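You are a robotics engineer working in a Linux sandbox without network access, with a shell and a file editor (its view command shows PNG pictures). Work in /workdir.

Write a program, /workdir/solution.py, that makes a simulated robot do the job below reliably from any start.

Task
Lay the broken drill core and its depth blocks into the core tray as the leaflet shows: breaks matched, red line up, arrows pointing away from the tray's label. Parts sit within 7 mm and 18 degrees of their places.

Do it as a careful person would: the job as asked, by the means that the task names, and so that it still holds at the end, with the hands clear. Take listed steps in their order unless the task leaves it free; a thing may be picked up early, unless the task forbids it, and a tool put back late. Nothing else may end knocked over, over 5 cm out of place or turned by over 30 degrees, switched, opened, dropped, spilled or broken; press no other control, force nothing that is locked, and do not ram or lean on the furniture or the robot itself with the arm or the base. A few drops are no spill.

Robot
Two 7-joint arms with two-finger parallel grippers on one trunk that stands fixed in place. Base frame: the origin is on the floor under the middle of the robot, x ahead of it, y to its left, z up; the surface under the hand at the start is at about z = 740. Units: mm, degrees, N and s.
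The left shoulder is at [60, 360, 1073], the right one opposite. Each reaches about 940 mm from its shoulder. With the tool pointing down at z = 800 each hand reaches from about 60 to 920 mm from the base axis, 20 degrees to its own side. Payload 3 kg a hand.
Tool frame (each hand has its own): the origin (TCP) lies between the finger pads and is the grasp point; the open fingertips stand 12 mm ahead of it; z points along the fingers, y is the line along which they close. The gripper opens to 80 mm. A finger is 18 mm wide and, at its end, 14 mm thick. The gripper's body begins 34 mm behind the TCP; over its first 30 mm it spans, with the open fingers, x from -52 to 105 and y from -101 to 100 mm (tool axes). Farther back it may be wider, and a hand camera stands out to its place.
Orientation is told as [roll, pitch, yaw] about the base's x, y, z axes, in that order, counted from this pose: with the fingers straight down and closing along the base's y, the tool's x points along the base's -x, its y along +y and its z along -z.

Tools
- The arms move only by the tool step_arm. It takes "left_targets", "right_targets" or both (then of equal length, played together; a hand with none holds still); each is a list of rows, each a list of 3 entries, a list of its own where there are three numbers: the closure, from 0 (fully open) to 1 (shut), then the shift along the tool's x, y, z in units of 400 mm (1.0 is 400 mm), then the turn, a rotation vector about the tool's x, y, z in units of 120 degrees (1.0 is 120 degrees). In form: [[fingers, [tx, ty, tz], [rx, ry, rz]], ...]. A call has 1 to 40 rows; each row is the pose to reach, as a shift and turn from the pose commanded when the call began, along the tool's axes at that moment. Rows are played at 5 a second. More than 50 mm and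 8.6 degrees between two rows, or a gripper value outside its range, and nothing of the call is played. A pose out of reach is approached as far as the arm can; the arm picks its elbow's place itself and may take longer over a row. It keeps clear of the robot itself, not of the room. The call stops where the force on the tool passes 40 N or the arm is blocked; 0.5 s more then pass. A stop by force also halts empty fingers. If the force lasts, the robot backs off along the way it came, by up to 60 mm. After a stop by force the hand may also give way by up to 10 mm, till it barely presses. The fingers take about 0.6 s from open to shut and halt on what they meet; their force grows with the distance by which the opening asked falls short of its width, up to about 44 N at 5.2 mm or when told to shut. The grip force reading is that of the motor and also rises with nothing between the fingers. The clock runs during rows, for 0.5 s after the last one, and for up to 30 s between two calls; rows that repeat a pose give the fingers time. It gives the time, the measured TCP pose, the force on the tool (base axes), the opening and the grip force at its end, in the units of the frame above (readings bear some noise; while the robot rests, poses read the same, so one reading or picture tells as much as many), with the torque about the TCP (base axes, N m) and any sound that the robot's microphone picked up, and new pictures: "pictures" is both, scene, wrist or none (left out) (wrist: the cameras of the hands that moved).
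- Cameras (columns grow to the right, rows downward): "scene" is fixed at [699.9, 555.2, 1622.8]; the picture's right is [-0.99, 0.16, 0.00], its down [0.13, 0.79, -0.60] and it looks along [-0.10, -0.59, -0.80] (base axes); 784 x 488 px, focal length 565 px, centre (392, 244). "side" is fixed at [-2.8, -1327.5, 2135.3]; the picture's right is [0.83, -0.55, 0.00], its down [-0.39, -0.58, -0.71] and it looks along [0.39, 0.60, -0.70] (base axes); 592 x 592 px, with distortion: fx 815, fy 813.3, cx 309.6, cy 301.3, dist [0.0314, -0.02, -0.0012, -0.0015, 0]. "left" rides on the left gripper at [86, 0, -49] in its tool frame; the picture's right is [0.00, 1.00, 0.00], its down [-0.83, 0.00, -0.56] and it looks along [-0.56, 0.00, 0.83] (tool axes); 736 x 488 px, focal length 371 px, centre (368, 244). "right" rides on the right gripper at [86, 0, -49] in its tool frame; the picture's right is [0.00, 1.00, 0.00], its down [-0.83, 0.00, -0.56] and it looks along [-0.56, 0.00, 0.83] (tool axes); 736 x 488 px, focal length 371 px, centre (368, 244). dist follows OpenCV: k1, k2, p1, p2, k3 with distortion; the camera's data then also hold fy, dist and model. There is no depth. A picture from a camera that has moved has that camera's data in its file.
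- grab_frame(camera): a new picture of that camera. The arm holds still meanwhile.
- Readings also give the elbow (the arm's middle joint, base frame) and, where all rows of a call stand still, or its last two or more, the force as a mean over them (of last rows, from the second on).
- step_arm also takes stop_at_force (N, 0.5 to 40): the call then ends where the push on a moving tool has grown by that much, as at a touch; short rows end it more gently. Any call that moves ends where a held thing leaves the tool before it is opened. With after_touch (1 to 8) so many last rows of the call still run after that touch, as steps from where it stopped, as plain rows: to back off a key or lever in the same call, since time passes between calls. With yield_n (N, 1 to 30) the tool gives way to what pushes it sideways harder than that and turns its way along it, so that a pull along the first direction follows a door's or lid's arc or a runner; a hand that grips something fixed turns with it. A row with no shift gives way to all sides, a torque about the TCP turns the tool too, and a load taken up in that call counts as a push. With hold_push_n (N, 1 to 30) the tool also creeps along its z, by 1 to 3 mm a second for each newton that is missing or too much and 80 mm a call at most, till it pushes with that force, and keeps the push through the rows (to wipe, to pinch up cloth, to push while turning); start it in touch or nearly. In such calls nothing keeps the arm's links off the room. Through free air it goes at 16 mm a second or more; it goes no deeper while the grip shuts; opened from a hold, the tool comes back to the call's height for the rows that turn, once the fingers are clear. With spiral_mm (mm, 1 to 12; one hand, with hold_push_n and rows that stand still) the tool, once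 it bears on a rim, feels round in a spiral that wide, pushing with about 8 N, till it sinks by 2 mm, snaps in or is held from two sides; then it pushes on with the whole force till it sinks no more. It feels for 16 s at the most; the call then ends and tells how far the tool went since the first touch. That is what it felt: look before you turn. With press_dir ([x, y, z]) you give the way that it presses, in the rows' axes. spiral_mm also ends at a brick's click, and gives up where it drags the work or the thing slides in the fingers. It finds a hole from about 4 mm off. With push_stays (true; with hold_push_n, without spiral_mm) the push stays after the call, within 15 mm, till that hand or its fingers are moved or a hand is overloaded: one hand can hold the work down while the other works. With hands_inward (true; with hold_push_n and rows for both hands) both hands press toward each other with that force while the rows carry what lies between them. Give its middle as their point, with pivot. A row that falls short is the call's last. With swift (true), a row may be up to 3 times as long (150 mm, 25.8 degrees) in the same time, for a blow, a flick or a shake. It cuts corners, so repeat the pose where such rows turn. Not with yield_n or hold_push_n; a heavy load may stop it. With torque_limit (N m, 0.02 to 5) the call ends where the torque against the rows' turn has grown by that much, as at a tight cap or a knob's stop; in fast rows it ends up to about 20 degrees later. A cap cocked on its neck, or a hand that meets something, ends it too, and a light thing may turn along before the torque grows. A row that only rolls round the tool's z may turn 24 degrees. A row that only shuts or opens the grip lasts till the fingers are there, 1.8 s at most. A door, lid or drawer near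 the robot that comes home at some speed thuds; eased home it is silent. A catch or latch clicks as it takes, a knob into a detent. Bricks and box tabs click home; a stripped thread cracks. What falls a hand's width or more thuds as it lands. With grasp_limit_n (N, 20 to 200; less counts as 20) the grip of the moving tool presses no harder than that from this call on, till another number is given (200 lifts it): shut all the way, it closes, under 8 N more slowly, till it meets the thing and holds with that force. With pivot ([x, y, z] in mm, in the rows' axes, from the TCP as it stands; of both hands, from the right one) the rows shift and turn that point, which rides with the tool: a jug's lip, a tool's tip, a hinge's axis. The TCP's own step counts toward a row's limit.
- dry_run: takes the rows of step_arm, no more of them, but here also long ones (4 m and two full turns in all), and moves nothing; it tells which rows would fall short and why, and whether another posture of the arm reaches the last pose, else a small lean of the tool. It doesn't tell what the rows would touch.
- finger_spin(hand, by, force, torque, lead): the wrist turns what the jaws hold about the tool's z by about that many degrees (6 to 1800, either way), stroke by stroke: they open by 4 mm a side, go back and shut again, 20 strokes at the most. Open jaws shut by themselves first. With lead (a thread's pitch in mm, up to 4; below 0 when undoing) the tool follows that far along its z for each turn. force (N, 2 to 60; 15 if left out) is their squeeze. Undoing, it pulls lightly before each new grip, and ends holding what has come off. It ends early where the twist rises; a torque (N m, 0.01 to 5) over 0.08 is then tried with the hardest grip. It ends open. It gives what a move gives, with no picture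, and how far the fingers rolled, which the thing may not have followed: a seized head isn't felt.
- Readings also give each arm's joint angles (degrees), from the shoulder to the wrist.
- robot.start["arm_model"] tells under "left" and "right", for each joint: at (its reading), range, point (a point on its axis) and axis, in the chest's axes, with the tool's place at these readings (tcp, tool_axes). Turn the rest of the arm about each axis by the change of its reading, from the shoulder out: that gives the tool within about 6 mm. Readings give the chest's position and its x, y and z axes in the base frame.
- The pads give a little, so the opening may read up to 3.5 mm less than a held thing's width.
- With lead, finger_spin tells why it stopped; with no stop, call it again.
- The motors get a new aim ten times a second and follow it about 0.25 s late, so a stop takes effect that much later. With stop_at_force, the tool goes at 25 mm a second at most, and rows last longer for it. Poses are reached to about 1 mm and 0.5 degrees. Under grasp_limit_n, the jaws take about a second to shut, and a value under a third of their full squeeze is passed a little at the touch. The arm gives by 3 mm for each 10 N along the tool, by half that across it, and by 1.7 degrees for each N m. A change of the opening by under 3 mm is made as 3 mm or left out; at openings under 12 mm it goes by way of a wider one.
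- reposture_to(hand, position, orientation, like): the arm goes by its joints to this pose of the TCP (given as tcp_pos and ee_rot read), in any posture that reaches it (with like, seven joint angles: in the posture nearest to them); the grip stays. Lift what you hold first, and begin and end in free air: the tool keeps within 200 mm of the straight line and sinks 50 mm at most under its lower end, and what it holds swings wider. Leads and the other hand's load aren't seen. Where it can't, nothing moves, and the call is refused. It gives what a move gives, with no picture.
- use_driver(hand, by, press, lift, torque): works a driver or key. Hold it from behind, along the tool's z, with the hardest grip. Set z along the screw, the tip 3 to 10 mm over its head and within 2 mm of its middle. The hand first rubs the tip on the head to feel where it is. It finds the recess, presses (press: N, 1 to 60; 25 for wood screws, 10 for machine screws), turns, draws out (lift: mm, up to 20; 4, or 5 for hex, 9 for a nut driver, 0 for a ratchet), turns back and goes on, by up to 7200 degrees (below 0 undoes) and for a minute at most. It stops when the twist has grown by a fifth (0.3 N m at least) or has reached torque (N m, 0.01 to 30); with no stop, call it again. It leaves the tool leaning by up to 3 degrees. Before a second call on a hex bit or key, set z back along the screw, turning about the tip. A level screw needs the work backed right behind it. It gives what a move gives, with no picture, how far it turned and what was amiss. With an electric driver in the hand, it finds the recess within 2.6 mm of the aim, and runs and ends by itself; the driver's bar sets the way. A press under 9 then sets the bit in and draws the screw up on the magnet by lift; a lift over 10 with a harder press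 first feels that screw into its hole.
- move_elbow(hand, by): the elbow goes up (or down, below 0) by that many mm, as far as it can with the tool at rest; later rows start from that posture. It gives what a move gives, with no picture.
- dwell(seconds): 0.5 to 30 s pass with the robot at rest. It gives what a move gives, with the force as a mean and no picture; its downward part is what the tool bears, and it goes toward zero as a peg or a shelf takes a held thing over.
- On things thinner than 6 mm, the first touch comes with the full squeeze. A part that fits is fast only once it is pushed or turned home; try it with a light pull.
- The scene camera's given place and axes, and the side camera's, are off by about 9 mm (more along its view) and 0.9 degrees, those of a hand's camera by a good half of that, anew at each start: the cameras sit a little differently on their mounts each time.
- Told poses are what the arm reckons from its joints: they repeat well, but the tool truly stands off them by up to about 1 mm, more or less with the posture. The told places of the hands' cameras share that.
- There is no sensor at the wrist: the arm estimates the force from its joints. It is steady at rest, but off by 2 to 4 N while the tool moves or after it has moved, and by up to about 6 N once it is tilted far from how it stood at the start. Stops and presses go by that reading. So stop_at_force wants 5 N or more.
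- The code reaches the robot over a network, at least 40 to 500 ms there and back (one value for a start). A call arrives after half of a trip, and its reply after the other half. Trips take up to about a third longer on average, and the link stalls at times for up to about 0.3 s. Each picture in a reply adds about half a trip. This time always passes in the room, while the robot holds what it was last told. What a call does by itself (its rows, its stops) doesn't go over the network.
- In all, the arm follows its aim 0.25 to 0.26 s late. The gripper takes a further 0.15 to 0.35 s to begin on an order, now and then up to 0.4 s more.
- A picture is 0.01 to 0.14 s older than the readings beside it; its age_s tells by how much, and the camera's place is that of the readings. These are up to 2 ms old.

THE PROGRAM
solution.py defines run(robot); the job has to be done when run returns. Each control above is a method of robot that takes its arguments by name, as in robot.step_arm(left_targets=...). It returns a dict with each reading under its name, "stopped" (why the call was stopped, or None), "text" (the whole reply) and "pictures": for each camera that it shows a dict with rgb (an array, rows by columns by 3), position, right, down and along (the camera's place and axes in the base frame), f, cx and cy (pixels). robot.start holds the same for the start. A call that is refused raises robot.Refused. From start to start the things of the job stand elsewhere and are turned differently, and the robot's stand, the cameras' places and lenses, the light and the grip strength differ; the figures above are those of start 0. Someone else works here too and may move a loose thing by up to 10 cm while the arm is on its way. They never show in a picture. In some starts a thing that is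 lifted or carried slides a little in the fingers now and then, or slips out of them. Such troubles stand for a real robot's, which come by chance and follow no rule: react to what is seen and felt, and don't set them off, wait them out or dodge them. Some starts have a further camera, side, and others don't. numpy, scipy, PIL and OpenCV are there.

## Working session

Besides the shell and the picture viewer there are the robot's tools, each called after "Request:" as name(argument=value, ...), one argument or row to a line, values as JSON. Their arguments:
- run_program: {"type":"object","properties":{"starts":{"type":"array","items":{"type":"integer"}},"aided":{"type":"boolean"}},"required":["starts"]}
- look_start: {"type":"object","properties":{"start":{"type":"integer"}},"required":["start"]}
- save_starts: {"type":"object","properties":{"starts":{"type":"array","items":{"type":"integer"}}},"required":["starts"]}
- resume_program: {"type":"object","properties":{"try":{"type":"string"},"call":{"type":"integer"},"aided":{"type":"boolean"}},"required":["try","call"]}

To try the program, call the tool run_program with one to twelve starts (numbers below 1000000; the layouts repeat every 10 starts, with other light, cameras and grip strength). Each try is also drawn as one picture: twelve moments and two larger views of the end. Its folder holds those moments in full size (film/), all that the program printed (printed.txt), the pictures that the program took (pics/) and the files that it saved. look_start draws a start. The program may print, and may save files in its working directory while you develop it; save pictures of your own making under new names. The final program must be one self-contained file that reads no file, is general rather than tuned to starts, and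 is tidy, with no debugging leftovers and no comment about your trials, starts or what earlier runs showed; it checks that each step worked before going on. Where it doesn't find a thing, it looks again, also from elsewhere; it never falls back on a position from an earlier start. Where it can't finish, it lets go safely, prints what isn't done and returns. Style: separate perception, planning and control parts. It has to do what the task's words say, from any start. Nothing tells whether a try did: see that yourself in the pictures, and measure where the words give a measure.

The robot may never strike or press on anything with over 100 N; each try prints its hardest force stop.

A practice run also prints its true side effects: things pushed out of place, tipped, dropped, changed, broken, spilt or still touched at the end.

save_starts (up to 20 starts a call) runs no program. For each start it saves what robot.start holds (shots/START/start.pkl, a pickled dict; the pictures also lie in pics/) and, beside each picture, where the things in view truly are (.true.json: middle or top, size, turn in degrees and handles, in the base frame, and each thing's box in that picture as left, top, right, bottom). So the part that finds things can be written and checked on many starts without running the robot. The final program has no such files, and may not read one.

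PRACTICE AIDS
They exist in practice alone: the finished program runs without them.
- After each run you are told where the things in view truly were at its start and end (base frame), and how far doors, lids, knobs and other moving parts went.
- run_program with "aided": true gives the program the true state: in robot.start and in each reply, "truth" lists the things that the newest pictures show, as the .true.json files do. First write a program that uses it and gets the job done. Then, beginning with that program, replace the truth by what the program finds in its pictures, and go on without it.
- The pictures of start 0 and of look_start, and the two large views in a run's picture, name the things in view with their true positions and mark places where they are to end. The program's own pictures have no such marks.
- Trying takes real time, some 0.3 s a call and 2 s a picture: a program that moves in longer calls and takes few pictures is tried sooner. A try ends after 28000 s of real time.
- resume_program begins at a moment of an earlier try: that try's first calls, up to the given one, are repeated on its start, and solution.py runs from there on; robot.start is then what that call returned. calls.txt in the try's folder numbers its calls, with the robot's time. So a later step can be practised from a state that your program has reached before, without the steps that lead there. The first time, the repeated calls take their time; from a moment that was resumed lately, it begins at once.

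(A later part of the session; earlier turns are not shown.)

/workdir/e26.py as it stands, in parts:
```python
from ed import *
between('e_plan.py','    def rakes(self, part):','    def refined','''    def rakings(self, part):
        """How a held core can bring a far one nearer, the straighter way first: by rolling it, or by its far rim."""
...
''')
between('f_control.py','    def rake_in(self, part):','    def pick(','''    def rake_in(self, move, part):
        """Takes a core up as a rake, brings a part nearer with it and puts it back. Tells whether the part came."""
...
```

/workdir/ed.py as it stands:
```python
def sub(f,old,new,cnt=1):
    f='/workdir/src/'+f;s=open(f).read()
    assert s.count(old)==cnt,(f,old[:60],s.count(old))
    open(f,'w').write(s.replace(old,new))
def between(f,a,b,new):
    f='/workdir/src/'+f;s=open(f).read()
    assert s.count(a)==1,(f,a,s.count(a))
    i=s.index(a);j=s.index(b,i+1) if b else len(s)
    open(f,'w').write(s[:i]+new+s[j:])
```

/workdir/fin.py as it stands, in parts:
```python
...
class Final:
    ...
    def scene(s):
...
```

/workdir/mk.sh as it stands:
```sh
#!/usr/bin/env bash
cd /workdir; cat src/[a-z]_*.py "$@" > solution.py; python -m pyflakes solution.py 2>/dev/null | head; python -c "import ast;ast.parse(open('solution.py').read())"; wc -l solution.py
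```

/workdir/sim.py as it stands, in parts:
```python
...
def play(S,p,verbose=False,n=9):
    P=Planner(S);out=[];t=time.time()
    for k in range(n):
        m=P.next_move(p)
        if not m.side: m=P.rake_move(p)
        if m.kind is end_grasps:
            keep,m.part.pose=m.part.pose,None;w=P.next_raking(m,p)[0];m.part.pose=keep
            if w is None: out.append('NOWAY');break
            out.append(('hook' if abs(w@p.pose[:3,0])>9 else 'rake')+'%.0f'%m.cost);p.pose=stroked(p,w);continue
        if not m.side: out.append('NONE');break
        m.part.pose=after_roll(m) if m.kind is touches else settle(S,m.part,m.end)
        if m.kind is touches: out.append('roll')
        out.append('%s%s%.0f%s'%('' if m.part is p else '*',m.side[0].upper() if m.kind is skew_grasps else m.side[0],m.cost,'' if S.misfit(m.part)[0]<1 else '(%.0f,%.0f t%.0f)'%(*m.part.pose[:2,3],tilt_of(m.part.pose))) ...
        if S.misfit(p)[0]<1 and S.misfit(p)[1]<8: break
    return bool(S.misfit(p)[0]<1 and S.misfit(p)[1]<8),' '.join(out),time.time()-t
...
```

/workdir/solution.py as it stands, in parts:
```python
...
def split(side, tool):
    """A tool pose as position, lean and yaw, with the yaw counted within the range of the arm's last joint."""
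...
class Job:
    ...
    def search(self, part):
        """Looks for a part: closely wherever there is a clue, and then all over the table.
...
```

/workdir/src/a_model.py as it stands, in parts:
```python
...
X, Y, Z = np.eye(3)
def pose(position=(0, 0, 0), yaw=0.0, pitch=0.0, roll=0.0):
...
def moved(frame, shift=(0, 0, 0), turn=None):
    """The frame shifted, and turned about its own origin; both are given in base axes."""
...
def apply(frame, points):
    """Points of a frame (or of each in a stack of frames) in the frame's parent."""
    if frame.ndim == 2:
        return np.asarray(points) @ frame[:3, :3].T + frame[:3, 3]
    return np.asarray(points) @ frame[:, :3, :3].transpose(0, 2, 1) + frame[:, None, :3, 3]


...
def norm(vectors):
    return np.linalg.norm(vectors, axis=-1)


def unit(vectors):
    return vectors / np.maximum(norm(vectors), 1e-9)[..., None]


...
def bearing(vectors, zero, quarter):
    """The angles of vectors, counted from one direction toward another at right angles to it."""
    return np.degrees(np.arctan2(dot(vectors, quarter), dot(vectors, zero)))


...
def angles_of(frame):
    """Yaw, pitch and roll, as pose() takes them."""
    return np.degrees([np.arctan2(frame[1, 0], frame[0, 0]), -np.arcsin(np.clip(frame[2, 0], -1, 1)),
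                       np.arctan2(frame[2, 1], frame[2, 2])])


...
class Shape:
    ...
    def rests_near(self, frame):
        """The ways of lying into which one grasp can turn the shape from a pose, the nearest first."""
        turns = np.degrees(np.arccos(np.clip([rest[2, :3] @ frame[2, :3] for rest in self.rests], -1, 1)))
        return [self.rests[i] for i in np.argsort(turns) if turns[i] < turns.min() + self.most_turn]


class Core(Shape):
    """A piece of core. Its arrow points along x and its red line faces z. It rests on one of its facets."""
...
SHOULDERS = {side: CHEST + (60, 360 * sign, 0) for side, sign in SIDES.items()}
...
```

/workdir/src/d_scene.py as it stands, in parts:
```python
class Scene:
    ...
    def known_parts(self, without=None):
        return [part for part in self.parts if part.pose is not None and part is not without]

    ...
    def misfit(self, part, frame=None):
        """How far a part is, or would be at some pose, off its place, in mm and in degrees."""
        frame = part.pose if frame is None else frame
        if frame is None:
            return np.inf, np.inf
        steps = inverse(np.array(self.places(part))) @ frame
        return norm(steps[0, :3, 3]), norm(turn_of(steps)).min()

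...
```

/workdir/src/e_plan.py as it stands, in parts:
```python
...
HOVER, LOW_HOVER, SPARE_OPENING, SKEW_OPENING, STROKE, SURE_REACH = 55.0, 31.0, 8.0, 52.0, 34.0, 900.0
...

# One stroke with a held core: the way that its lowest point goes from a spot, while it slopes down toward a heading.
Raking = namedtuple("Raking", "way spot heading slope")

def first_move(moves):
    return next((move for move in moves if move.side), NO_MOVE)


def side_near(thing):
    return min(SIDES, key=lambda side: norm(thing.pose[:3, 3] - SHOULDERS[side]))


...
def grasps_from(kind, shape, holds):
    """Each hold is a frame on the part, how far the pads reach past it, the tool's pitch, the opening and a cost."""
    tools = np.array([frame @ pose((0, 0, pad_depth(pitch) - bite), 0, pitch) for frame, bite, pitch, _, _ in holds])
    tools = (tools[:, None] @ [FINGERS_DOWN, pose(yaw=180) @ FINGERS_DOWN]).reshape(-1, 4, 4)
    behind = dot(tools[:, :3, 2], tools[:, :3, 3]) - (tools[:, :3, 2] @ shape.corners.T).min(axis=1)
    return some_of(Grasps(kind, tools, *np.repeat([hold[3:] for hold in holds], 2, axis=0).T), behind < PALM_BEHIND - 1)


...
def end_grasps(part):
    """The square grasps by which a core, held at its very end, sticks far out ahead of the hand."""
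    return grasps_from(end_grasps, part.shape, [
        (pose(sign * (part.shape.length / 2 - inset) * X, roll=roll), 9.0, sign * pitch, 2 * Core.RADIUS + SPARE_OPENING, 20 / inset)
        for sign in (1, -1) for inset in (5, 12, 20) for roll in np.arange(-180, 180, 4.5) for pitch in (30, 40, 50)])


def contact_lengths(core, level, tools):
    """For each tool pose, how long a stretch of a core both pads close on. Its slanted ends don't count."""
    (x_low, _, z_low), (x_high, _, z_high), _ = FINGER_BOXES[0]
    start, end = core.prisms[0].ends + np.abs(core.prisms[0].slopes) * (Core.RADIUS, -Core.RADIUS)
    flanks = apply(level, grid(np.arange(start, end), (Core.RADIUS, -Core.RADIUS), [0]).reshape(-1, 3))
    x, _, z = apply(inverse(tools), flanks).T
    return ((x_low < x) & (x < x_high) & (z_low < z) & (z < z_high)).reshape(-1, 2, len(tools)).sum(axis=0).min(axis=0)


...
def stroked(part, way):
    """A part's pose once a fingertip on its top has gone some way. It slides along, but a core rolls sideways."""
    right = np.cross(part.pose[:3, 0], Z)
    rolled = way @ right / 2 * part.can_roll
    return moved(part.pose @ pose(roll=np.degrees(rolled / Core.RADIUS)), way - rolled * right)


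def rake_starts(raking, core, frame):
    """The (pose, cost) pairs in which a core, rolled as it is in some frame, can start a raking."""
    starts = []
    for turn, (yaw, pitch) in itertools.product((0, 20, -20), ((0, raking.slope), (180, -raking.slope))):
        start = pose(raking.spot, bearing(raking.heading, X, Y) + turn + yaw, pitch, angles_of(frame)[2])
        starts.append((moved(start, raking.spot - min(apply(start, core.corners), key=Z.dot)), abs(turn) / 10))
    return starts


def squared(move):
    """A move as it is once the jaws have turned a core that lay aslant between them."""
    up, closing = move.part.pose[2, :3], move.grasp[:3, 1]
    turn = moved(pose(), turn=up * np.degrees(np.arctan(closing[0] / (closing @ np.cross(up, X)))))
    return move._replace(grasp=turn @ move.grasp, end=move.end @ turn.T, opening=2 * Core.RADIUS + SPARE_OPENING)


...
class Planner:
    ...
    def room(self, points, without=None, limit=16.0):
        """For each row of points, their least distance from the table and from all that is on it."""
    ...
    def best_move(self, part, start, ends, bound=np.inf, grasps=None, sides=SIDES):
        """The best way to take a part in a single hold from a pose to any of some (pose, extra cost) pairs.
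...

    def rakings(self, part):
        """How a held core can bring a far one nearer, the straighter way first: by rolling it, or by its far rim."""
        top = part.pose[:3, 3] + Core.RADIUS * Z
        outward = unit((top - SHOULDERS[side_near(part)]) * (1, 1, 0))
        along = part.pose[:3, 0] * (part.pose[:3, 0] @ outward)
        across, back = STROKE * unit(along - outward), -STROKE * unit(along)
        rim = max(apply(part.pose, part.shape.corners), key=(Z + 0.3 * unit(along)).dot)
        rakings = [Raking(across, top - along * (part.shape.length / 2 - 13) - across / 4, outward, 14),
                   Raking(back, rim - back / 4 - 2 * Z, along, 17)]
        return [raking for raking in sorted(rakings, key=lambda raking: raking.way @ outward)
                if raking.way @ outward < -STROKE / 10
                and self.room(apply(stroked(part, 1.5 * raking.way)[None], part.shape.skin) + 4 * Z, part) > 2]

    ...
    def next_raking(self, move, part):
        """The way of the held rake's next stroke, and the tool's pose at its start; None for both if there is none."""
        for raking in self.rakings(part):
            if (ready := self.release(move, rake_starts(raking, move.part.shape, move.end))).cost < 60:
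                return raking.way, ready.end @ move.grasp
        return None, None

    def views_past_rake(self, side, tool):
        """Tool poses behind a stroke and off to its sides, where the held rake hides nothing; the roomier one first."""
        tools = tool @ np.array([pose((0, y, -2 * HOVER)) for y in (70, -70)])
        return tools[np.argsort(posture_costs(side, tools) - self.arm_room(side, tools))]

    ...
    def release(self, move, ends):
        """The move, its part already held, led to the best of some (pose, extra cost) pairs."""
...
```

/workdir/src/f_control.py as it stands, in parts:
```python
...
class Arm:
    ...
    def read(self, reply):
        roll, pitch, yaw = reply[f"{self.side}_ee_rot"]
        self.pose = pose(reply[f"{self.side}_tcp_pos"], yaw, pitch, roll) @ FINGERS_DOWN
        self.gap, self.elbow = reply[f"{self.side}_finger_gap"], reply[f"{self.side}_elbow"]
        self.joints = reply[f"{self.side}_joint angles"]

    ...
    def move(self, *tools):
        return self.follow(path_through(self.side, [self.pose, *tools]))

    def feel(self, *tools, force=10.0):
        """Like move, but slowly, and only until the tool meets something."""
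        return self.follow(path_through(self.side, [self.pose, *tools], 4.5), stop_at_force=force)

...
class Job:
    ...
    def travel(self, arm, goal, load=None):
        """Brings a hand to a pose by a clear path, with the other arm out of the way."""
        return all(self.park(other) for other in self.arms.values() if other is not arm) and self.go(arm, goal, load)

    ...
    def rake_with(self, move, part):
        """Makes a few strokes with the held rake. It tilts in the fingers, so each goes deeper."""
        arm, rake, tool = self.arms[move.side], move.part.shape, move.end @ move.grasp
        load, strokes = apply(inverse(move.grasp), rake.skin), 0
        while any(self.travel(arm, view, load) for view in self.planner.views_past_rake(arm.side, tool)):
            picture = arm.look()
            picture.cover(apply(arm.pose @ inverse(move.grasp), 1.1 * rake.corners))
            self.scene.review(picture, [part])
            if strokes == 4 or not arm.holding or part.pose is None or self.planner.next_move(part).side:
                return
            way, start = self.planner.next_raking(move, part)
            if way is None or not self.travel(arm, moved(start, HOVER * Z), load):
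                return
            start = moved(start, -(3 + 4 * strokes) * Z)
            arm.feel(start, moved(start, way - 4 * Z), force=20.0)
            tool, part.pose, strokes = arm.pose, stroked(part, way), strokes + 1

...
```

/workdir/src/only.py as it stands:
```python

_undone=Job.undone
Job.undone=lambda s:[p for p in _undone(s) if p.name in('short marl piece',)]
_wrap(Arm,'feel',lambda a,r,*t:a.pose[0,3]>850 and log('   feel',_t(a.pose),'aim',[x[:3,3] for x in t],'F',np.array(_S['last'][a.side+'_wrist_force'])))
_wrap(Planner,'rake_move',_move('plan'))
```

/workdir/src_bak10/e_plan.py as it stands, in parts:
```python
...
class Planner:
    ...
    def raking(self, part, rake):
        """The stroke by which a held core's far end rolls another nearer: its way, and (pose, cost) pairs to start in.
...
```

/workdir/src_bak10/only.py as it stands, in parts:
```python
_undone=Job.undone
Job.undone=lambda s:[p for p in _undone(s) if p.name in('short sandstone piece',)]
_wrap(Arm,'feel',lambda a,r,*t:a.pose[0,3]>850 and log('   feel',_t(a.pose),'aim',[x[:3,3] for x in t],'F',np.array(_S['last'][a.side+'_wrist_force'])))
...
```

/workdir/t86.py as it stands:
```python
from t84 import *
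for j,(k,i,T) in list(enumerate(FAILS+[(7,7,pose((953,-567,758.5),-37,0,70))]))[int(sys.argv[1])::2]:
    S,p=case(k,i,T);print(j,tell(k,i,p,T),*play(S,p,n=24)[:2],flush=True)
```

```bash
cd /workdir && grep -v "PLACE\|tray True\|SEARCHED\|measure long\|hold\|refined" runs/061_start107/log.txt | cut -c1-150 | uniq | head -70
```

```text
  6   346    measure short limestone piece [858.4 326.1 757.9][87.7  0.  -0.3]  scores [9.5 9.5 9.5]
  7   350    feel [856.2 326.4 765.6] yaw 84 tilt 21 lean -18 aim [array([841.6, 326.7, 808.8]), array([855.7, 326.2, 766.1])] F [0.4 1.2 2.7]
  8   351    grip l 0 gap 35.5 [856.2 326.3 765.5] yaw 84 tilt 21 lean -18 F [0.6 1.4 2.8]
 14   368    grip l 44 gap 43.5 [849.5 333.2 765.6] yaw 173 tilt 21 lean -19 F [0.4 1.1 2.4]
 16   370    measure short limestone piece [849.7 335.8 757.9][175.8   0.   -0.1]  scores [9.  9.1 9.1]
 16   370   plan long limestone piece right 3.6 squar open 44 lift 0.0 REST [ 568.  -200.   757.9][ 0. -0.  0.] 0.7s
 23   390    feel [ 632.4 -527.3  776.1] yaw 90 tilt 1 lean 0 aim [array([ 632.9, -526.5,  820.3]), array([ 632.5, -526.5,  775.3])] F [ 0.6 -0.7  1.5
 24   391    grip r 0 gap 35.5 [ 632.3 -527.2  776. ] yaw 90 tilt 1 lean 0 F [ 1.4 -0.8  1.5]
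 30   404    grip r 44 gap 44.5 [ 568.2 -199.3  767. ] yaw -0 tilt 1 lean 1 F [-0.5 -0.3  0.2]
 32   405 made True
 32   405   plan long limestone piece left 12.4 end_g open 44 lift 0.0 REST [853.1 335.5 802.7][-4.2 17.   0.1] 0.0s
 41   428    feel [ 533.9 -201.   763.3] yaw 170 tilt 51 lean -8 aim [array([ 533.7, -207.3,  808.1]), array([ 533.7, -201. ,  763.5])] F [0.3 0.6 1.9
 42   429    grip l 0 gap 35.8 [ 533.9 -201.1  763.3] yaw 170 tilt 51 lean -8 F [-0.2  0.   2. ]
 43   431    ! stopped in row 4 (left hand): the held thing left the tool; the commanded pose is now the  []
 44   432 made False
 44   432   plan long granite piece right 4.3 squar open 44 lift 0.0 REST [ 552.  -144.   757.9][ 0. -0.  0.] 0.5s
 50   452    feel [ 768.3 -419.1  775.5] yaw 90 tilt 1 lean 1 aim [array([ 768.5, -418.5,  820.3]), array([ 768.1, -418.5,  775.3])] F [-0.1 -0.4  0.6
 51   454    grip r 0 gap 35.5 [ 768.6 -419.   775.8] yaw 90 tilt 1 lean 0 F [ 0.2 -0.5  0.6]
 57   466    grip r 44 gap 43.5 [ 565.  -144.7  767.7] yaw 180 tilt 0 lean 0 F [-1.6 -0.8  0.2]
 59   467 made True
 59   467   plan long granite piece left 12.2 end_g open 44 lift 0.0 REST [855.9 332.  802.1][-4.2 17.   0.3] 0.0s
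 67   488    FOUND long limestone piece [ 568.  -223.9  757.9][ 0.1  0.  71.7] 
 68   495    feel [ 519.9 -146.1  763.9] yaw 169 tilt 51 lean -9 aim [array([ 519.6, -153.2,  807.9]), array([ 519.6, -146.1,  763.5])] F [0.9 1.1 0.6
 69   497    grip l 0 gap 35.8 [ 519.9 -146.2  763.9] yaw 169 tilt 51 lean -9 F [ 1.  -0.3  0.9]
 74   508    measure short limestone piece [849.9 335.4 757.9][176.3  -0.    0.8]  scores [9.7 9.7 9.7]
 77   518    feel [791.6 334.8 811.5] yaw 168 tilt 34 lean -9 aim [array([826. , 333. , 814.1]), array([792.1, 335.2, 810.1])] F [-0.4 -0.8  0.3]
 79   523    measure short limestone piece [842.6 335.7 757.9][175.5  -0.    0.9]  scores [1.1 1.3 1.3 9.8 5.  9.8]
 83   535    feel [784.6 336.4 807.8] yaw 167 tilt 34 lean -9 aim [array([818.6, 333.8, 810.1]), array([784.8, 336.5, 806.1])] F [1.1 1.3 0. ]
 85   540    measure short limestone piece [842.4 335.8 757.9][175.6  -0.    0.9]  scores [ 0.8  0.  10.2  4.8 10.2]
 89   551    feel [785.1 336.9 803.5] yaw 167 tilt 34 lean -9 aim [array([818.5, 333.8, 806.1]), array([784.6, 336.4, 802.1])] F [ 2.8 -0.6  1.8]
 91   556    measure short limestone piece [842.3 335.8 757.9][175.5  -0.    1. ]  scores [0.8 0.  9.9 4.7 9.9]
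 95   568    feel [784.6 335.9 800.1] yaw 167 tilt 34 lean -9 aim [array([818.4, 333.8, 802.1]), array([784.5, 336.4, 798.1])] F [2.4 0.  4.5]
 98   575    measure short limestone piece [837.7 314.7 757.9][175.3  -0.  -73.8]  scores [0.  0.  9.  4.5 9. ]
104   590    grip l 44 gap 43.8 [ 521.6 -146.5  765.4] yaw 173 tilt 35 lean -11 F [ 0.6 -0.2  1.4]
106   592 made True
106   592   plan long granite piece left 12.4 end_g open 44 lift 0.0 REST [836.9 313.5 802.3][-4.7 17.   0.1] 0.0s
109   599    feel [ 518.8 -146.   762.9] yaw 170 tilt 51 lean -9 aim [array([ 519.7, -153.3,  807.9]), array([ 519.6, -146.3,  763.5])] F [1.2 1.3 1.8
110   601    grip l 0 gap 35.8 [ 519.1 -146.2  763. ] yaw 170 tilt 51 lean -9 F [0.3 1.9 1.6]
114   611    measure short limestone piece [837.9 314.6 757.9][175.3  -0.  -74. ]  scores [9.5 9.4 9.4]
117   621    feel [772.7 317.3 811.9] yaw 167 tilt 34 lean -8 aim [array([806.8, 315. , 814.3]), array([772.9, 317.9, 810.3])] F [ 1.1 -0.8  2.7]
119   626    measure short limestone piece [828.6 315.9 757.9][174.9  -0.  -73.5]  scores [1.3 1.4 1.4 9.6 5.4 9.6]
122   635    feel [765.6 298.9 807.4] yaw -173 tilt 34 lean -9 aim [array([799.7, 295.3, 810.3]), array([765.8, 298.3, 806.3])] F [1.8 2.7 3.4]
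124   638    measure short limestone piece [828.1 315.7 757.9][175.   -0.  -73.4]  scores [0.7 0.  9.5 5.5 9.5]
127   648    feel [766.1 297.6 803.1] yaw -172 tilt 34 lean -8 aim [array([799.2, 295.2, 806.3]), array([765.4, 298.1, 802.3])] F [2.1 1.3 0.6]
129   652    measure short limestone piece [827.9 316.  757.9][175.   -0.  -73.5]  scores [0.7 0.  9.7 5.1 9.7]
133   663    feel [766.  298.5 800.9] yaw -172 tilt 34 lean -8 aim [array([799. , 295.4, 802.3]), array([765.1, 298.3, 798.3])] F [5.  0.6 5.4]
136   670    measure short limestone piece [827.8 315.9 757.9][175.   -0.  -73.5]  scores [0.7 0.  9.5 5.3 9.5]
141   684    grip l 44 gap 43.8 [ 521.2 -146.4  764.4] yaw 174 tilt 35 lean -10 F [0.4 2.4 2.2]
143   686 made True
143   686   plan long granite piece left 12.5 end_g open 44 lift 0.0 REST [827.9 304.  802.3][15. 17.  0.] 0.0s
146   693    feel [ 519.9 -146.6  763.2] yaw 175 tilt 50 lean -5 aim [array([ 520.1, -149.7,  808.4]), array([ 520.1, -146. ,  763.5])] F [0.8 0.8 1.8
147   695    grip l 0 gap 35.8 [ 520.2 -145.5  763.6] yaw 175 tilt 50 lean -5 F [ 1.7 -0.2  1.5]
151   705    measure short limestone piece [827.8 315.9 757.9][174.6   0.  -74.2]  scores [9.9 9.9 9.9]
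154   714    feel [765.  299.1 811.3] yaw -170 tilt 33 lean -4 aim [array([798.6, 295.7, 814.3]), array([764.8, 298.9, 810.3])] F [ 2.3 -0.8  3.3]
156   717    measure short limestone piece [820.5 316.6 757.9][174.5  -0.  -74.9]  scores [1.4 1.4 0.  9.  5.5 9. ]
160   728    feel [757.6 299.8 807.6] yaw -170 tilt 34 lean -4 aim [array([791.3, 296.3, 810.3]), array([757.4, 299.6, 806.3])] F [1.5 0.4 3.5]
163   732    measure short limestone piece [820.2 316.6 757.9][174.6  -0.  -73.9]  scores [0.7 0.  9.6 5.7 9.6]
166   742    feel [756.8 299.6 802.8] yaw -170 tilt 33 lean -4 aim [array([791.1, 296.5, 806.4]), array([757.2, 299.7, 802.4])] F [2.8 1.6 2.2]
168   747    measure short limestone piece [819.9 316.7 757.9][174.5  -0.  -74. ]  scores [0.8 0.  9.6 5.4 9.6]
172   758    feel [756.7 299.6 800.1] yaw -169 tilt 33 lean -4 aim [array([790.8, 296.7, 802.3]), array([756.9, 299.9, 798.4])] F [4.9 0.8 3.4]
176   766    measure short limestone piece [819.7 316.6 757.9][174.7  -0.  -73.7]  scores [0.7 0.  9.7 5.4 9.7]
181   779    grip l 44 gap 43.8 [ 521.2 -145.4  763.8] yaw 179 tilt 37 lean -2 F [1.9 0.8 0.5]
183   781 made True
187   791 END real 371s cpu 29s 213 MB worst seen [inf inf] max q5 89.6
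```

```bash
cd /workdir && python - <<'EOF'
from ed import *
between('e_plan.py','''# One stroke with a held core''','''def first_move''','''
''')
between('e_plan.py','''def rake_starts(''','''def squared(''','')
between('e_plan.py','''    return grasps_from(end_grasps, part.shape, [''','''def contact_lengths''','''    end, opening = part.shape.length / 2, 2 * Core.RADIUS + SPARE_OPENING
    return grasps_from(end_grasps, part.shape, [
        (pose(sign * (end - inset) * X, roll=roll), 9.0, sign * pitch, opening, 20 / inset)
        for sign in (1, -1) for inset in (7, 12, 20) for roll in np.arange(-180, 180, 4.5) for pitch in (30, 40, 50)])


''')
between('e_plan.py','''    def rakings(self, part):''','''    def views_past_rake''','''    def raking(self, part, rake, frame):
        """The stroke by which a core, taken from some pose, rolls another nearer: its way, and its (start, cost) pairs.

        There are no such pairs where the part has no room to roll, or would only roll past the arm.
        """
        outward = unit((part.pose[:3, 3] - SHOULDERS[side_near(part)]) * (1, 1, 0))
        along = part.pose[:3, 0] * (part.pose[:3, 0] @ outward)
        way, starts = STROKE * unit(along - outward), []
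        ahead = apply(stroked(part, 1.5 * way)[None], part.shape.skin)
        if norm(along - outward) > 0.1 and self.room(ahead + 4 * Z, part) > 2:
            spot = part.pose[:3, 3] - along * (part.shape.length / 2 - 13) - way / 4 + Core.RADIUS * Z
            for turn, (yaw, pitch) in itertools.product((0, 20, -20), ((0, 14), (180, -14))):
                start = pose(spot, bearing(outward, X, Y) + turn + yaw, pitch, angles_of(frame)[2])
                tip = min(apply(start, rake.shape.corners), key=Z.dot)
                starts.append((moved(start, spot - tip), abs(turn) / 10))
        return way, starts

    def rake_move(self, part):
        """For a core beyond reach, the move that holds another out to it as a rake, or sets that down ready for it."""
        def hold_out(rake, frame):
            starts = self.raking(part, rake, frame)[1]
            return self.best_move(rake, frame, starts, grasps=end_grasps(rake), sides=[side_near(part)])

        def moves():
            yield from (hold_out(rake, rake.pose) for rake in rakes)
            for rake in rakes:
                rests = self.rests(rake, rake.shape.rests_near(rake.pose)[:1], False)[:12]
                yield self.best_move(rake, rake.pose, [pair for pair in rests if hold_out(rake, pair[0]).side])

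        far = part.can_roll and norm(part.pose[:3, 3] - SHOULDERS[side_near(part)]) > SURE_REACH
        rakes = sorted((other for other in self.scene.known_parts(part) if far and other.can_roll),
                       key=lambda other: 20 * (self.scene.misfit(other)[0] < 12) - other.shape.length)
        return first_move(moves())

''')
between('f_control.py','''            way, start = self.planner.next_raking(move, part)''','''            arm.feel(start, moved(start, way''','''            way, starts = self.planner.raking(part, move.part, move.end)
            ready = self.planner.release(move, starts)
            if not (ready.side and self.travel(arm, moved(ready.end @ move.grasp, HOVER * Z), load)):
                return
            start = moved(ready.end @ move.grasp, -(3 + 4 * strokes) * Z)
''')
sub('only.py','short marl piece','short sandstone piece')
s=open('sim.py').read()
s=s.replace("w=P.next_raking(m,p)[0]","w=P.raking(p,m.part,m.end)[0]")
open('sim.py','w').write(s)
EOF
sed -n 1,25p src/e_plan.py; awk 'length>120' src/[a-z]_*.py; python mkres.py 039 78 src/only.py; (python t86.py 0 & python t86.py 1; wait) | sort -n | cut -c1-170
```

```text
# ======================================================================================
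# Planning
# ======================================================================================

HOVER, LOW_HOVER, SPARE_OPENING, SKEW_OPENING, STROKE, SURE_REACH = 55.0, 31.0, 8.0, 52.0, 34.0, 900.0

# forearms point from the wrist up the forearm's axis, whose heel lies beside the elbow; aside points from the tool's
# axis to the wrist; twists tell how far the last joint is turned from the middle of its range.
Postures = namedtuple("Postures", "wrists elbows forearms aside twists")

# Poses of the tool in a part's frame. kind is the function that lists them.
Grasps = namedtuple("Grasps", "kind tools openings costs")

# One hold of a part, which is let go at end, raised by lift; or one stroke that takes it toward end.
Move = namedtuple("Move", "cost part side kind grasp opening end lift", defaults=[None] * 7)
NO_MOVE = Move(np.inf)


def first_move(moves):
    return next((move for move in moves if move.side), NO_MOVE)


def side_near(thing):
2172 solution.py
0 0  7 short marl p [ 969. -640.] [-46. -72.] d1002 off29 False NONE
1 0  3 short sandst [958. 236.] [ 47. 145.] d959 off55 False *r3(552,-348 t0) rake18 *r3(540,-12 t0) rake14 NONE
2 0  7 short marl p [ 981. -601.] [-42. 162.] d1003 off28 False NONE
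3 1  2 long laterit [959. 182.] [163.   0.] d969 off6 False *l11(604,-168 t0) NONE
4 3  1 short lateri [ 950. -572.] [ 169. -109.] d968 off2 False NONE
5 3  1 short lateri [ 996. -499.] [-168.  107.] d997 off21 False rake9 rake8 rake7 rake6 rake8 NONE
6 5  2 long laterit [967.  67.] [ 53. 126.] d1003 off70 True *r4(552,-272 t0) rake11 rake8 rake5 *l9(540,0 t0) roll l57(913,109 t90) roll l88(899,119 t144) roll l69(886,1
7 5  2 long laterit [973.  56.] [ 27. 162.] d1013 off46 True *r4(552,-272 t0) rake10 rake8 rake6 rake5 *l9(540,0 t0) roll l26(912,100 t54) roll l105(904,115 t108) roll l8
8 5  9 short limest [965. 271.] [ 8. 55.] d962 off14 False NONE
9 7  7 short marl p [ 963. -564.] [-35. 107.] d978 off23 False *r4(568,-200 t0) rake6 rake7 NONE
10 0  3 short sandst [938. 264.] [66. 37.] d938 off72 False NONE
11 0  7 short marl p [ 943. -685.] [-19.  90.] d992 off1 False NONE
12 3 13 short granit [998. 184.] [-54. 106.] d1005 off43 True *r3(588,-232 t0) rake10 rake9 rake6 rake5 rake4 roll l23(916,123 t71) l57(592,188 t36) r8
13 3  1 short lateri [ 971. -555.] [164. -55.] d983 off4 False NONE
14 4  8 long limesto [ 943. -353.] [  1. -73.] d937 off1 False NONE
15 5  9 short limest [973. 242.] [ 19. 109.] d973 off26 False *r2(552,-272 t0) rake5 rake5 NONE
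16 5  9 short limest [956. 253.] [22. 55.] d956 off29 False *r2(552,-272 t0) rake4 NONE
17 5  7 short marl p [ 875. -709.] [ 72. -71.] d941 off84 False *r4(552,-272 t0) rake13 rake9 NONE
18 7  7 short marl p [ 953. -567.] [-37.  70.] d969 off24 False *r4(568,-200 t0) rake7 NONE
```

Request:
resume_program(
  try="039_start91",
  call=221,
)

```text
start 91: the program ran to its end; ended at 820 s after 112 calls; force stops 0; side effects: none; picture: runs/062_start91/film.png
truly, at the start (base frame, mm): yellow depth block middle [581.0, -92.0, 760.0], turned -27.0 degrees; short laterite piece middle [682.0, -300.0, 766.0], turned -90.0 degrees; long laterite piece middle [905.0, 194.0, 758.0], turned 165.0 degrees; short sandstone piece middle [919.0, 297.0, 758.0], turned 98.0 degrees; long sandstone piece middle [588.0, -395.0, 758.0], turned 87.0 degrees; green depth block middle [600.0, 8.0, 760.0], turned -39.0 degrees; long marl piece middle [692.0, 319.0, 766.0], turned -90.0 degrees; short marl piece middle [818.0, -439.0, 766.0], turned -90.0 degrees; long limestone piece middle [618.0, -528.0, 758.0], turned -16.0 degrees; short limestone piece middle [604.0, 266.0, 758.0], turned -61.0 degrees; red depth block middle [593.0, -254.0, 760.0], turned 81.0 degrees; short basalt piece middle [926.0, -366.0, 758.0], turned 81.0 degrees; long basalt piece middle [760.0, 204.0, 766.0], turned -90.0 degrees; short granite piece middle [689.0, 435.0, 758.0], turned -160.0 degrees; long granite piece middle [818.0, -305.0, 766.0], turned -90.0 degrees; white depth block middle [601.0, 103.0, 760.0], turned -24.0 degrees
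truly, at the end (base frame, mm): yellow depth block middle [822.0, 83.0, 765.0], turned 90.0 degrees; short laterite piece middle [823.0, 39.0, 763.0], turned -90.0 degrees; long laterite piece middle [823.0, -26.0, 763.0], turned -89.0 degrees; short sandstone piece middle [822.0, -99.0, 763.0], turned -90.0 degrees; long sandstone piece middle [588.0, -395.0, 758.0], turned 87.0 degrees; green depth block middle [600.0, 8.0, 760.0], turned -39.0 degrees; long marl piece middle [692.0, 319.0, 766.0], turned -90.0 degrees; short marl piece middle [818.0, -439.0, 766.0], turned -90.0 degrees; long limestone piece middle [618.0, -528.0, 758.0], turned -16.0 degrees; short limestone piece middle [605.0, 267.0, 758.0], turned -61.0 degrees; red depth block middle [593.0, -254.0, 760.0], turned 81.0 degrees; short basalt piece middle [926.0, -366.0, 758.0], turned 81.0 degrees; long basalt piece middle [760.0, 204.0, 766.0], turned -90.0 degrees; short granite piece middle [689.0, 435.0, 758.0], turned -160.0 degrees; long granite piece middle [818.0, -305.0, 766.0], turned -90.0 degrees; white depth block middle [601.0, 103.0, 760.0], turned -24.0 degrees
Done: all parts are seen within 519.4 mm and 176.7 degrees of their places.
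```

```bash
cd /workdir && grep -v "PLACE\|tray True\|SEARCHED\|measure long\|hold\|refined" runs/062_start91/log.txt | cut -c1-150 | uniq | head -50
```

```text
  0     0 LAY short sandstone piece [991.9 282.5 758.5][ 144.    -0.  -109.6]
  0     0   plan NO MOVE
  0     0   plan short limestone piece left 12.4 end_g open 44 lift 0.0 REST [966.1 297.1 800.8][-4.8 14.  -0.3] 0.2s
  3   540    measure short limestone piece [607.6 263.2 758.5][-61.3   0.    0.8]  scores [10.  10.1 10.1]
  5   546    grip l 0 gap 36.0 [597.  282.2 763.9] yaw 118 tilt 50 lean -1 F [ 1.9 -1.2  2.7]
 11   563    measure short sandstone piece [992.4 283.2 758.5][ 142.3    0.  -106.1]  scores [8.3 8.5 7.6 6.1 5.3 3.8 5.6 6.9 6.3 4.6 8.3 7.4]
 11   563   plan NO MOVE
 14   574    feel [927.7 272.  806.3] yaw 176 tilt 36 lean 0 aim [array([947.8, 299.4, 808.3]), array([927.1, 272.4, 804.4])] F [-0.7 -1.1  3.5]
 17   579    measure short sandstone piece [982.7 269.1 758.5][ 142.8   -0.  -160.9]  scores [9.8 9.8 8.7]
 17   579   plan NO MOVE
 21   592    feel [917.5 259.1 801. ] yaw 175 tilt 37 lean 0 aim [array([938.1, 286. , 804.4]), array([917.5, 258.9, 800.4])] F [-0.4 -0.9  4.1]
 23   596    measure short sandstone piece [972.5 255.7 758.5][142.6  -0.  142. ]  scores [9.8 9.8 8.8]
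 23   596   plan NO MOVE
 27   609    feel [906.6 245.8 798.1] yaw 174 tilt 36 lean 0 aim [array([927.9, 273.3, 800.3]), array([907.2, 246.3, 796.3])] F [-1.  -0.5  4.8]
 30   614    measure short sandstone piece [962.2 242.  758.5][142.6  -0.   87.8]  scores [10.5 10.5  9.4]
 30   614   plan short sandstone piece left 24.0 touch open 80 lift 0.0 REST [935.2 262.6 755.5][142.6  -0.   87.8] 0.8s
 38   639    grip l 44 gap 43.9 [597.8 281.7 764.1] yaw 118 tilt 37 lean -1 F [ 0.8 -0.8  0.1]
 41   643    measure short limestone piece [607.7 264.3 758.5][-61.7   0.    0.4]  scores [10. 10. 10.]
 41   643   plan short sandstone piece left 24.0 touch open 80 lift 0.0 REST [935.2 262.6 755.5][142.6  -0.   87.8] 0.7s
 44   655    measure short sandstone piece [961.9 241.9 758.5][142.9   0.   93.3]  scores [8.4 8.5 8.5]
 46   662    short left [933.2 280.8 778.2] yaw -132 tilt 35 lean 19 aim [932.3 281.4 774.3] yaw -132 tilt 35 lean 18 q [   3.   80.    4.   44.  -27.
 46   662    feel [933.2 280.8 778.2] yaw -132 tilt 35 lean 19 aim [array([923.7, 292.4, 821.1]), array([932.3, 281.4, 784.3]), array([932.3, 281.4, 7
 48   666    short left [906.3 301.4 779.1] yaw -131 tilt 36 lean 19 aim [906.3 301.7 775.2] yaw -131 tilt 35 lean 19 q [   2.   70.    1.   63.  -30.
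 48   666    feel [906.3 301.4 779.1] yaw -131 tilt 36 lean 19 aim [array([933.2, 280.8, 775.2]), array([906.3, 301.7, 775.2])] F [-2.6 -0.6 12.1]
 50   670    short left [895.  315.2 823.8] yaw -132 tilt 35 lean 18 aim [895.1 315.9 831. ] yaw -131 tilt 36 lean 19 q [   1.   61.    2.   72.  -31.
 51   670    measure short sandstone piece [941.2 258.  763.1][144.4  64.   93.8]  scores [1.6 2.4 2.5 2.4 2.6 2.6 0.7 1.5 6.6]
 51   670   plan short sandstone piece left 104.0 squar open 44 lift 1.4 REST [604.  -84.  758.5][-45.  -0.  90.] 2.1s
 53   677    measure short sandstone piece [942.1 256.5 764.9][142.3  63.7  91.9]  scores [0.7 0.5 7.6 1.6 0.9 1.4 1.5 0.2 0.6 7.6]
 54   681    feel [933.  258.6 768.3] yaw 155 tilt 36 lean -9 aim [array([930.9, 252.2, 813.6]), array([933.2, 258.8, 769.1])] F [-0.1  1.1  2.1]
 55   683    grip l 0 gap 35.6 [933.  258.7 768.6] yaw 155 tilt 36 lean -9 F [0.4 0.6 2.3]
 62   701    grip l 44 gap 43.6 [606.7 -81.8 768.9] yaw -32 tilt 36 lean -21 F [ 0.4 -0.3  1.6]
 64   702    measure short sandstone piece [605.4 -85.  758.5][-44.3  -0.1  90.5]  scores [9.8 9.7 8.6]
 64   702   plan short sandstone piece left 34.5 touch open 80 lift 0.0 REST [623.2 -66.8 755.5][-44.3  -0.1  90.5] 0.1s
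 66   706    measure short sandstone piece [605.5 -85.7 758.5][-43.5  -0.   92.2]  scores [8.3 8.2 8.2]
 72   721    short left [ 587.9 -107.2  826.6] yaw -44 tilt 12 lean 12 aim [ 588.5 -108.8  831.6] yaw -43 tilt 13 lean 13 q [ 67.  50. -29.  88.  14. 
 73   721    measure short sandstone piece [617.5 -73.8 758.5][-43.   -0.   37.3]  scores [9.7 9.7 9.7]
 73   721   plan short sandstone piece left 19.8 squar open 44 lift 0.0 REST [604.  -84.  758.5][180.  -0.   0.] 2.0s
 76   728    measure short sandstone piece [617.4 -73.5 758.5][-43.2  -0.   37.1]  scores [9.9 9.9 9.9]
 78   734    grip l 0 gap 35.6 [616.  -75.1 764.8] yaw -43 tilt 19 lean 19 F [-0.4 -0.6  0.5]
 84   750    grip l 44 gap 43.9 [603.5 -85.  765.9] yaw -180 tilt 17 lean -16 F [0.5 0.9 0.4]
 86   751    measure short sandstone piece [603.6 -83.3 758.5][179.9  -0.    0.7]  scores [10.2 10.2 10.2]
 86   751   plan short sandstone piece right 4.6 squar open 44 lift 3.3 GOAL 0.1s
 92   768    measure short sandstone piece [602.  -84.5 758.5][-179.6   -0.    -0. ]  scores [9.9 9.9 9.9]
 94   774    grip r 0 gap 35.6 [602.5 -82.9 768.4] yaw 0 tilt 9 lean -9 F [-2.  -1.5  5. ]
100   789    grip r 44 gap 43.6 [821.5 -97.2 775.3] yaw 90 tilt 8 lean -8 F [ 0.  -1.3  0.7]
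102   791 INSPECT
112   820 END real 509s cpu 17s 228 MB worst seen [519.4 176.7] max q5 95.0
```

```bash
cd /workdir && cp -r src src_bak11 && sed -n 1,60p src/a_model.py; ./mk.sh; python -m pyflakes solution.py 2>/dev/null; python - <<'EOF'
import ast,re,collections
s=open('solution.py').read();t=ast.parse(s)
names=[n.name for n in ast.walk(t) if isinstance(n,(ast.FunctionDef,ast.ClassDef))]
names+=[x.id for n in t.body if isinstance(n,ast.Assign) for tt in n.targets for x in ast.walk(tt) if isinstance(x,ast.Name)]
print('unused',[n for n in names if len(re.findall(r'\b'+n+r'\b',s))<2])
print([l for l in s.split('\n') if re.search(r'\b(trial run|start \d|debug|TODO|earlier run|open\()',l)])
EOF
(python sim.py 5 core 2 | tail -3 & python sim.py 6 block 2 | tail -3; wait) | cut -c1-200
```

```text
"""Lay a broken drill core and its depth blocks into the core tray, as the leaflet shows.

Models      the shapes of the parts, the tray, the racks and the hand, and the leaflet's plan.
Perception  calibrates the hand cameras on the tray and fits those shapes to the pictures.
Planning    picks arm, grasp and, where needed, a spot to set a part down and take it anew.
Control     moves the arms, and checks each step by sight and by feel before the next.

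Lengths are in mm, angles in degrees; poses are 4 x 4 matrices in the base frame.
"""
import contextlib
import functools
import itertools
import operator
import zlib
from collections import namedtuple

import cv2
import numpy as np
from scipy import ndimage
from scipy.spatial import cKDTree
from scipy.spatial.transform import Rotation

# ======================================================================================
# Geometry
# ======================================================================================

X, Y, Z = np.eye(3)


def pose(position=(0, 0, 0), yaw=0.0, pitch=0.0, roll=0.0):
    cy, cp, cr = np.cos(np.radians([yaw, pitch, roll]))
    sy, sp, sr = np.sin(np.radians([yaw, pitch, roll]))
    return np.array([[cy * cp, cy * sp * sr - sy * cr, cy * sp * cr + sy * sr, position[0]],
                     [sy * cp, sy * sp * sr + cy * cr, sy * sp * cr - cy * sr, position[1]],
                     [-sp, cp * sr, cp * cr, position[2]],
                     [0.0, 0.0, 0.0, 1.0]])


def moved(frame, shift=(0, 0, 0), turn=None):
    """The frame shifted, and turned about its own origin; both are given in base axes."""
    result = frame.copy()
    result[..., :3, 3] += shift
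    if turn is not None:
        result[..., :3, :3] = cv2.Rodrigues(np.radians(turn))[0] @ frame[..., :3, :3]
    return result


def apply(frame, points):
    """Points of a frame (or of each in a stack of frames) in the frame's parent."""
    if frame.ndim == 2:
        return np.asarray(points) @ frame[:3, :3].T + frame[:3, 3]
    return np.asarray(points) @ frame[:, :3, :3].transpose(0, 2, 1) + frame[:, None, :3, 3]


def local(frame, points):
    return (np.asarray(points) - frame[:3, 3]) @ frame[:3, :3]


def inverse(frame):
    return np.linalg.inv(frame)
2069 solution.py
unused []
[]
9 red depth bl [654.  41. 767.] [-55.  -0.  46.] OK l3 0s
9 white depth  [583. -89. 759.] [-120.   -0.   46.] OK r16(540,248 t0) r0 0s
bad 0
9 long sandsto [ 685. -386.  777.] [ -23.   -0. -126.] OK r95(564,-568 t90) r65(564,-568 t54) r29(540,-364 t18) r4 7s
9 short basalt [ 578. -141.  758.] [-143.   -0.   18.] OK r2 0s
bad 0
```

```bash
cd /workdir && cp solution.py final_v2.py
```

```text
(no output)
```

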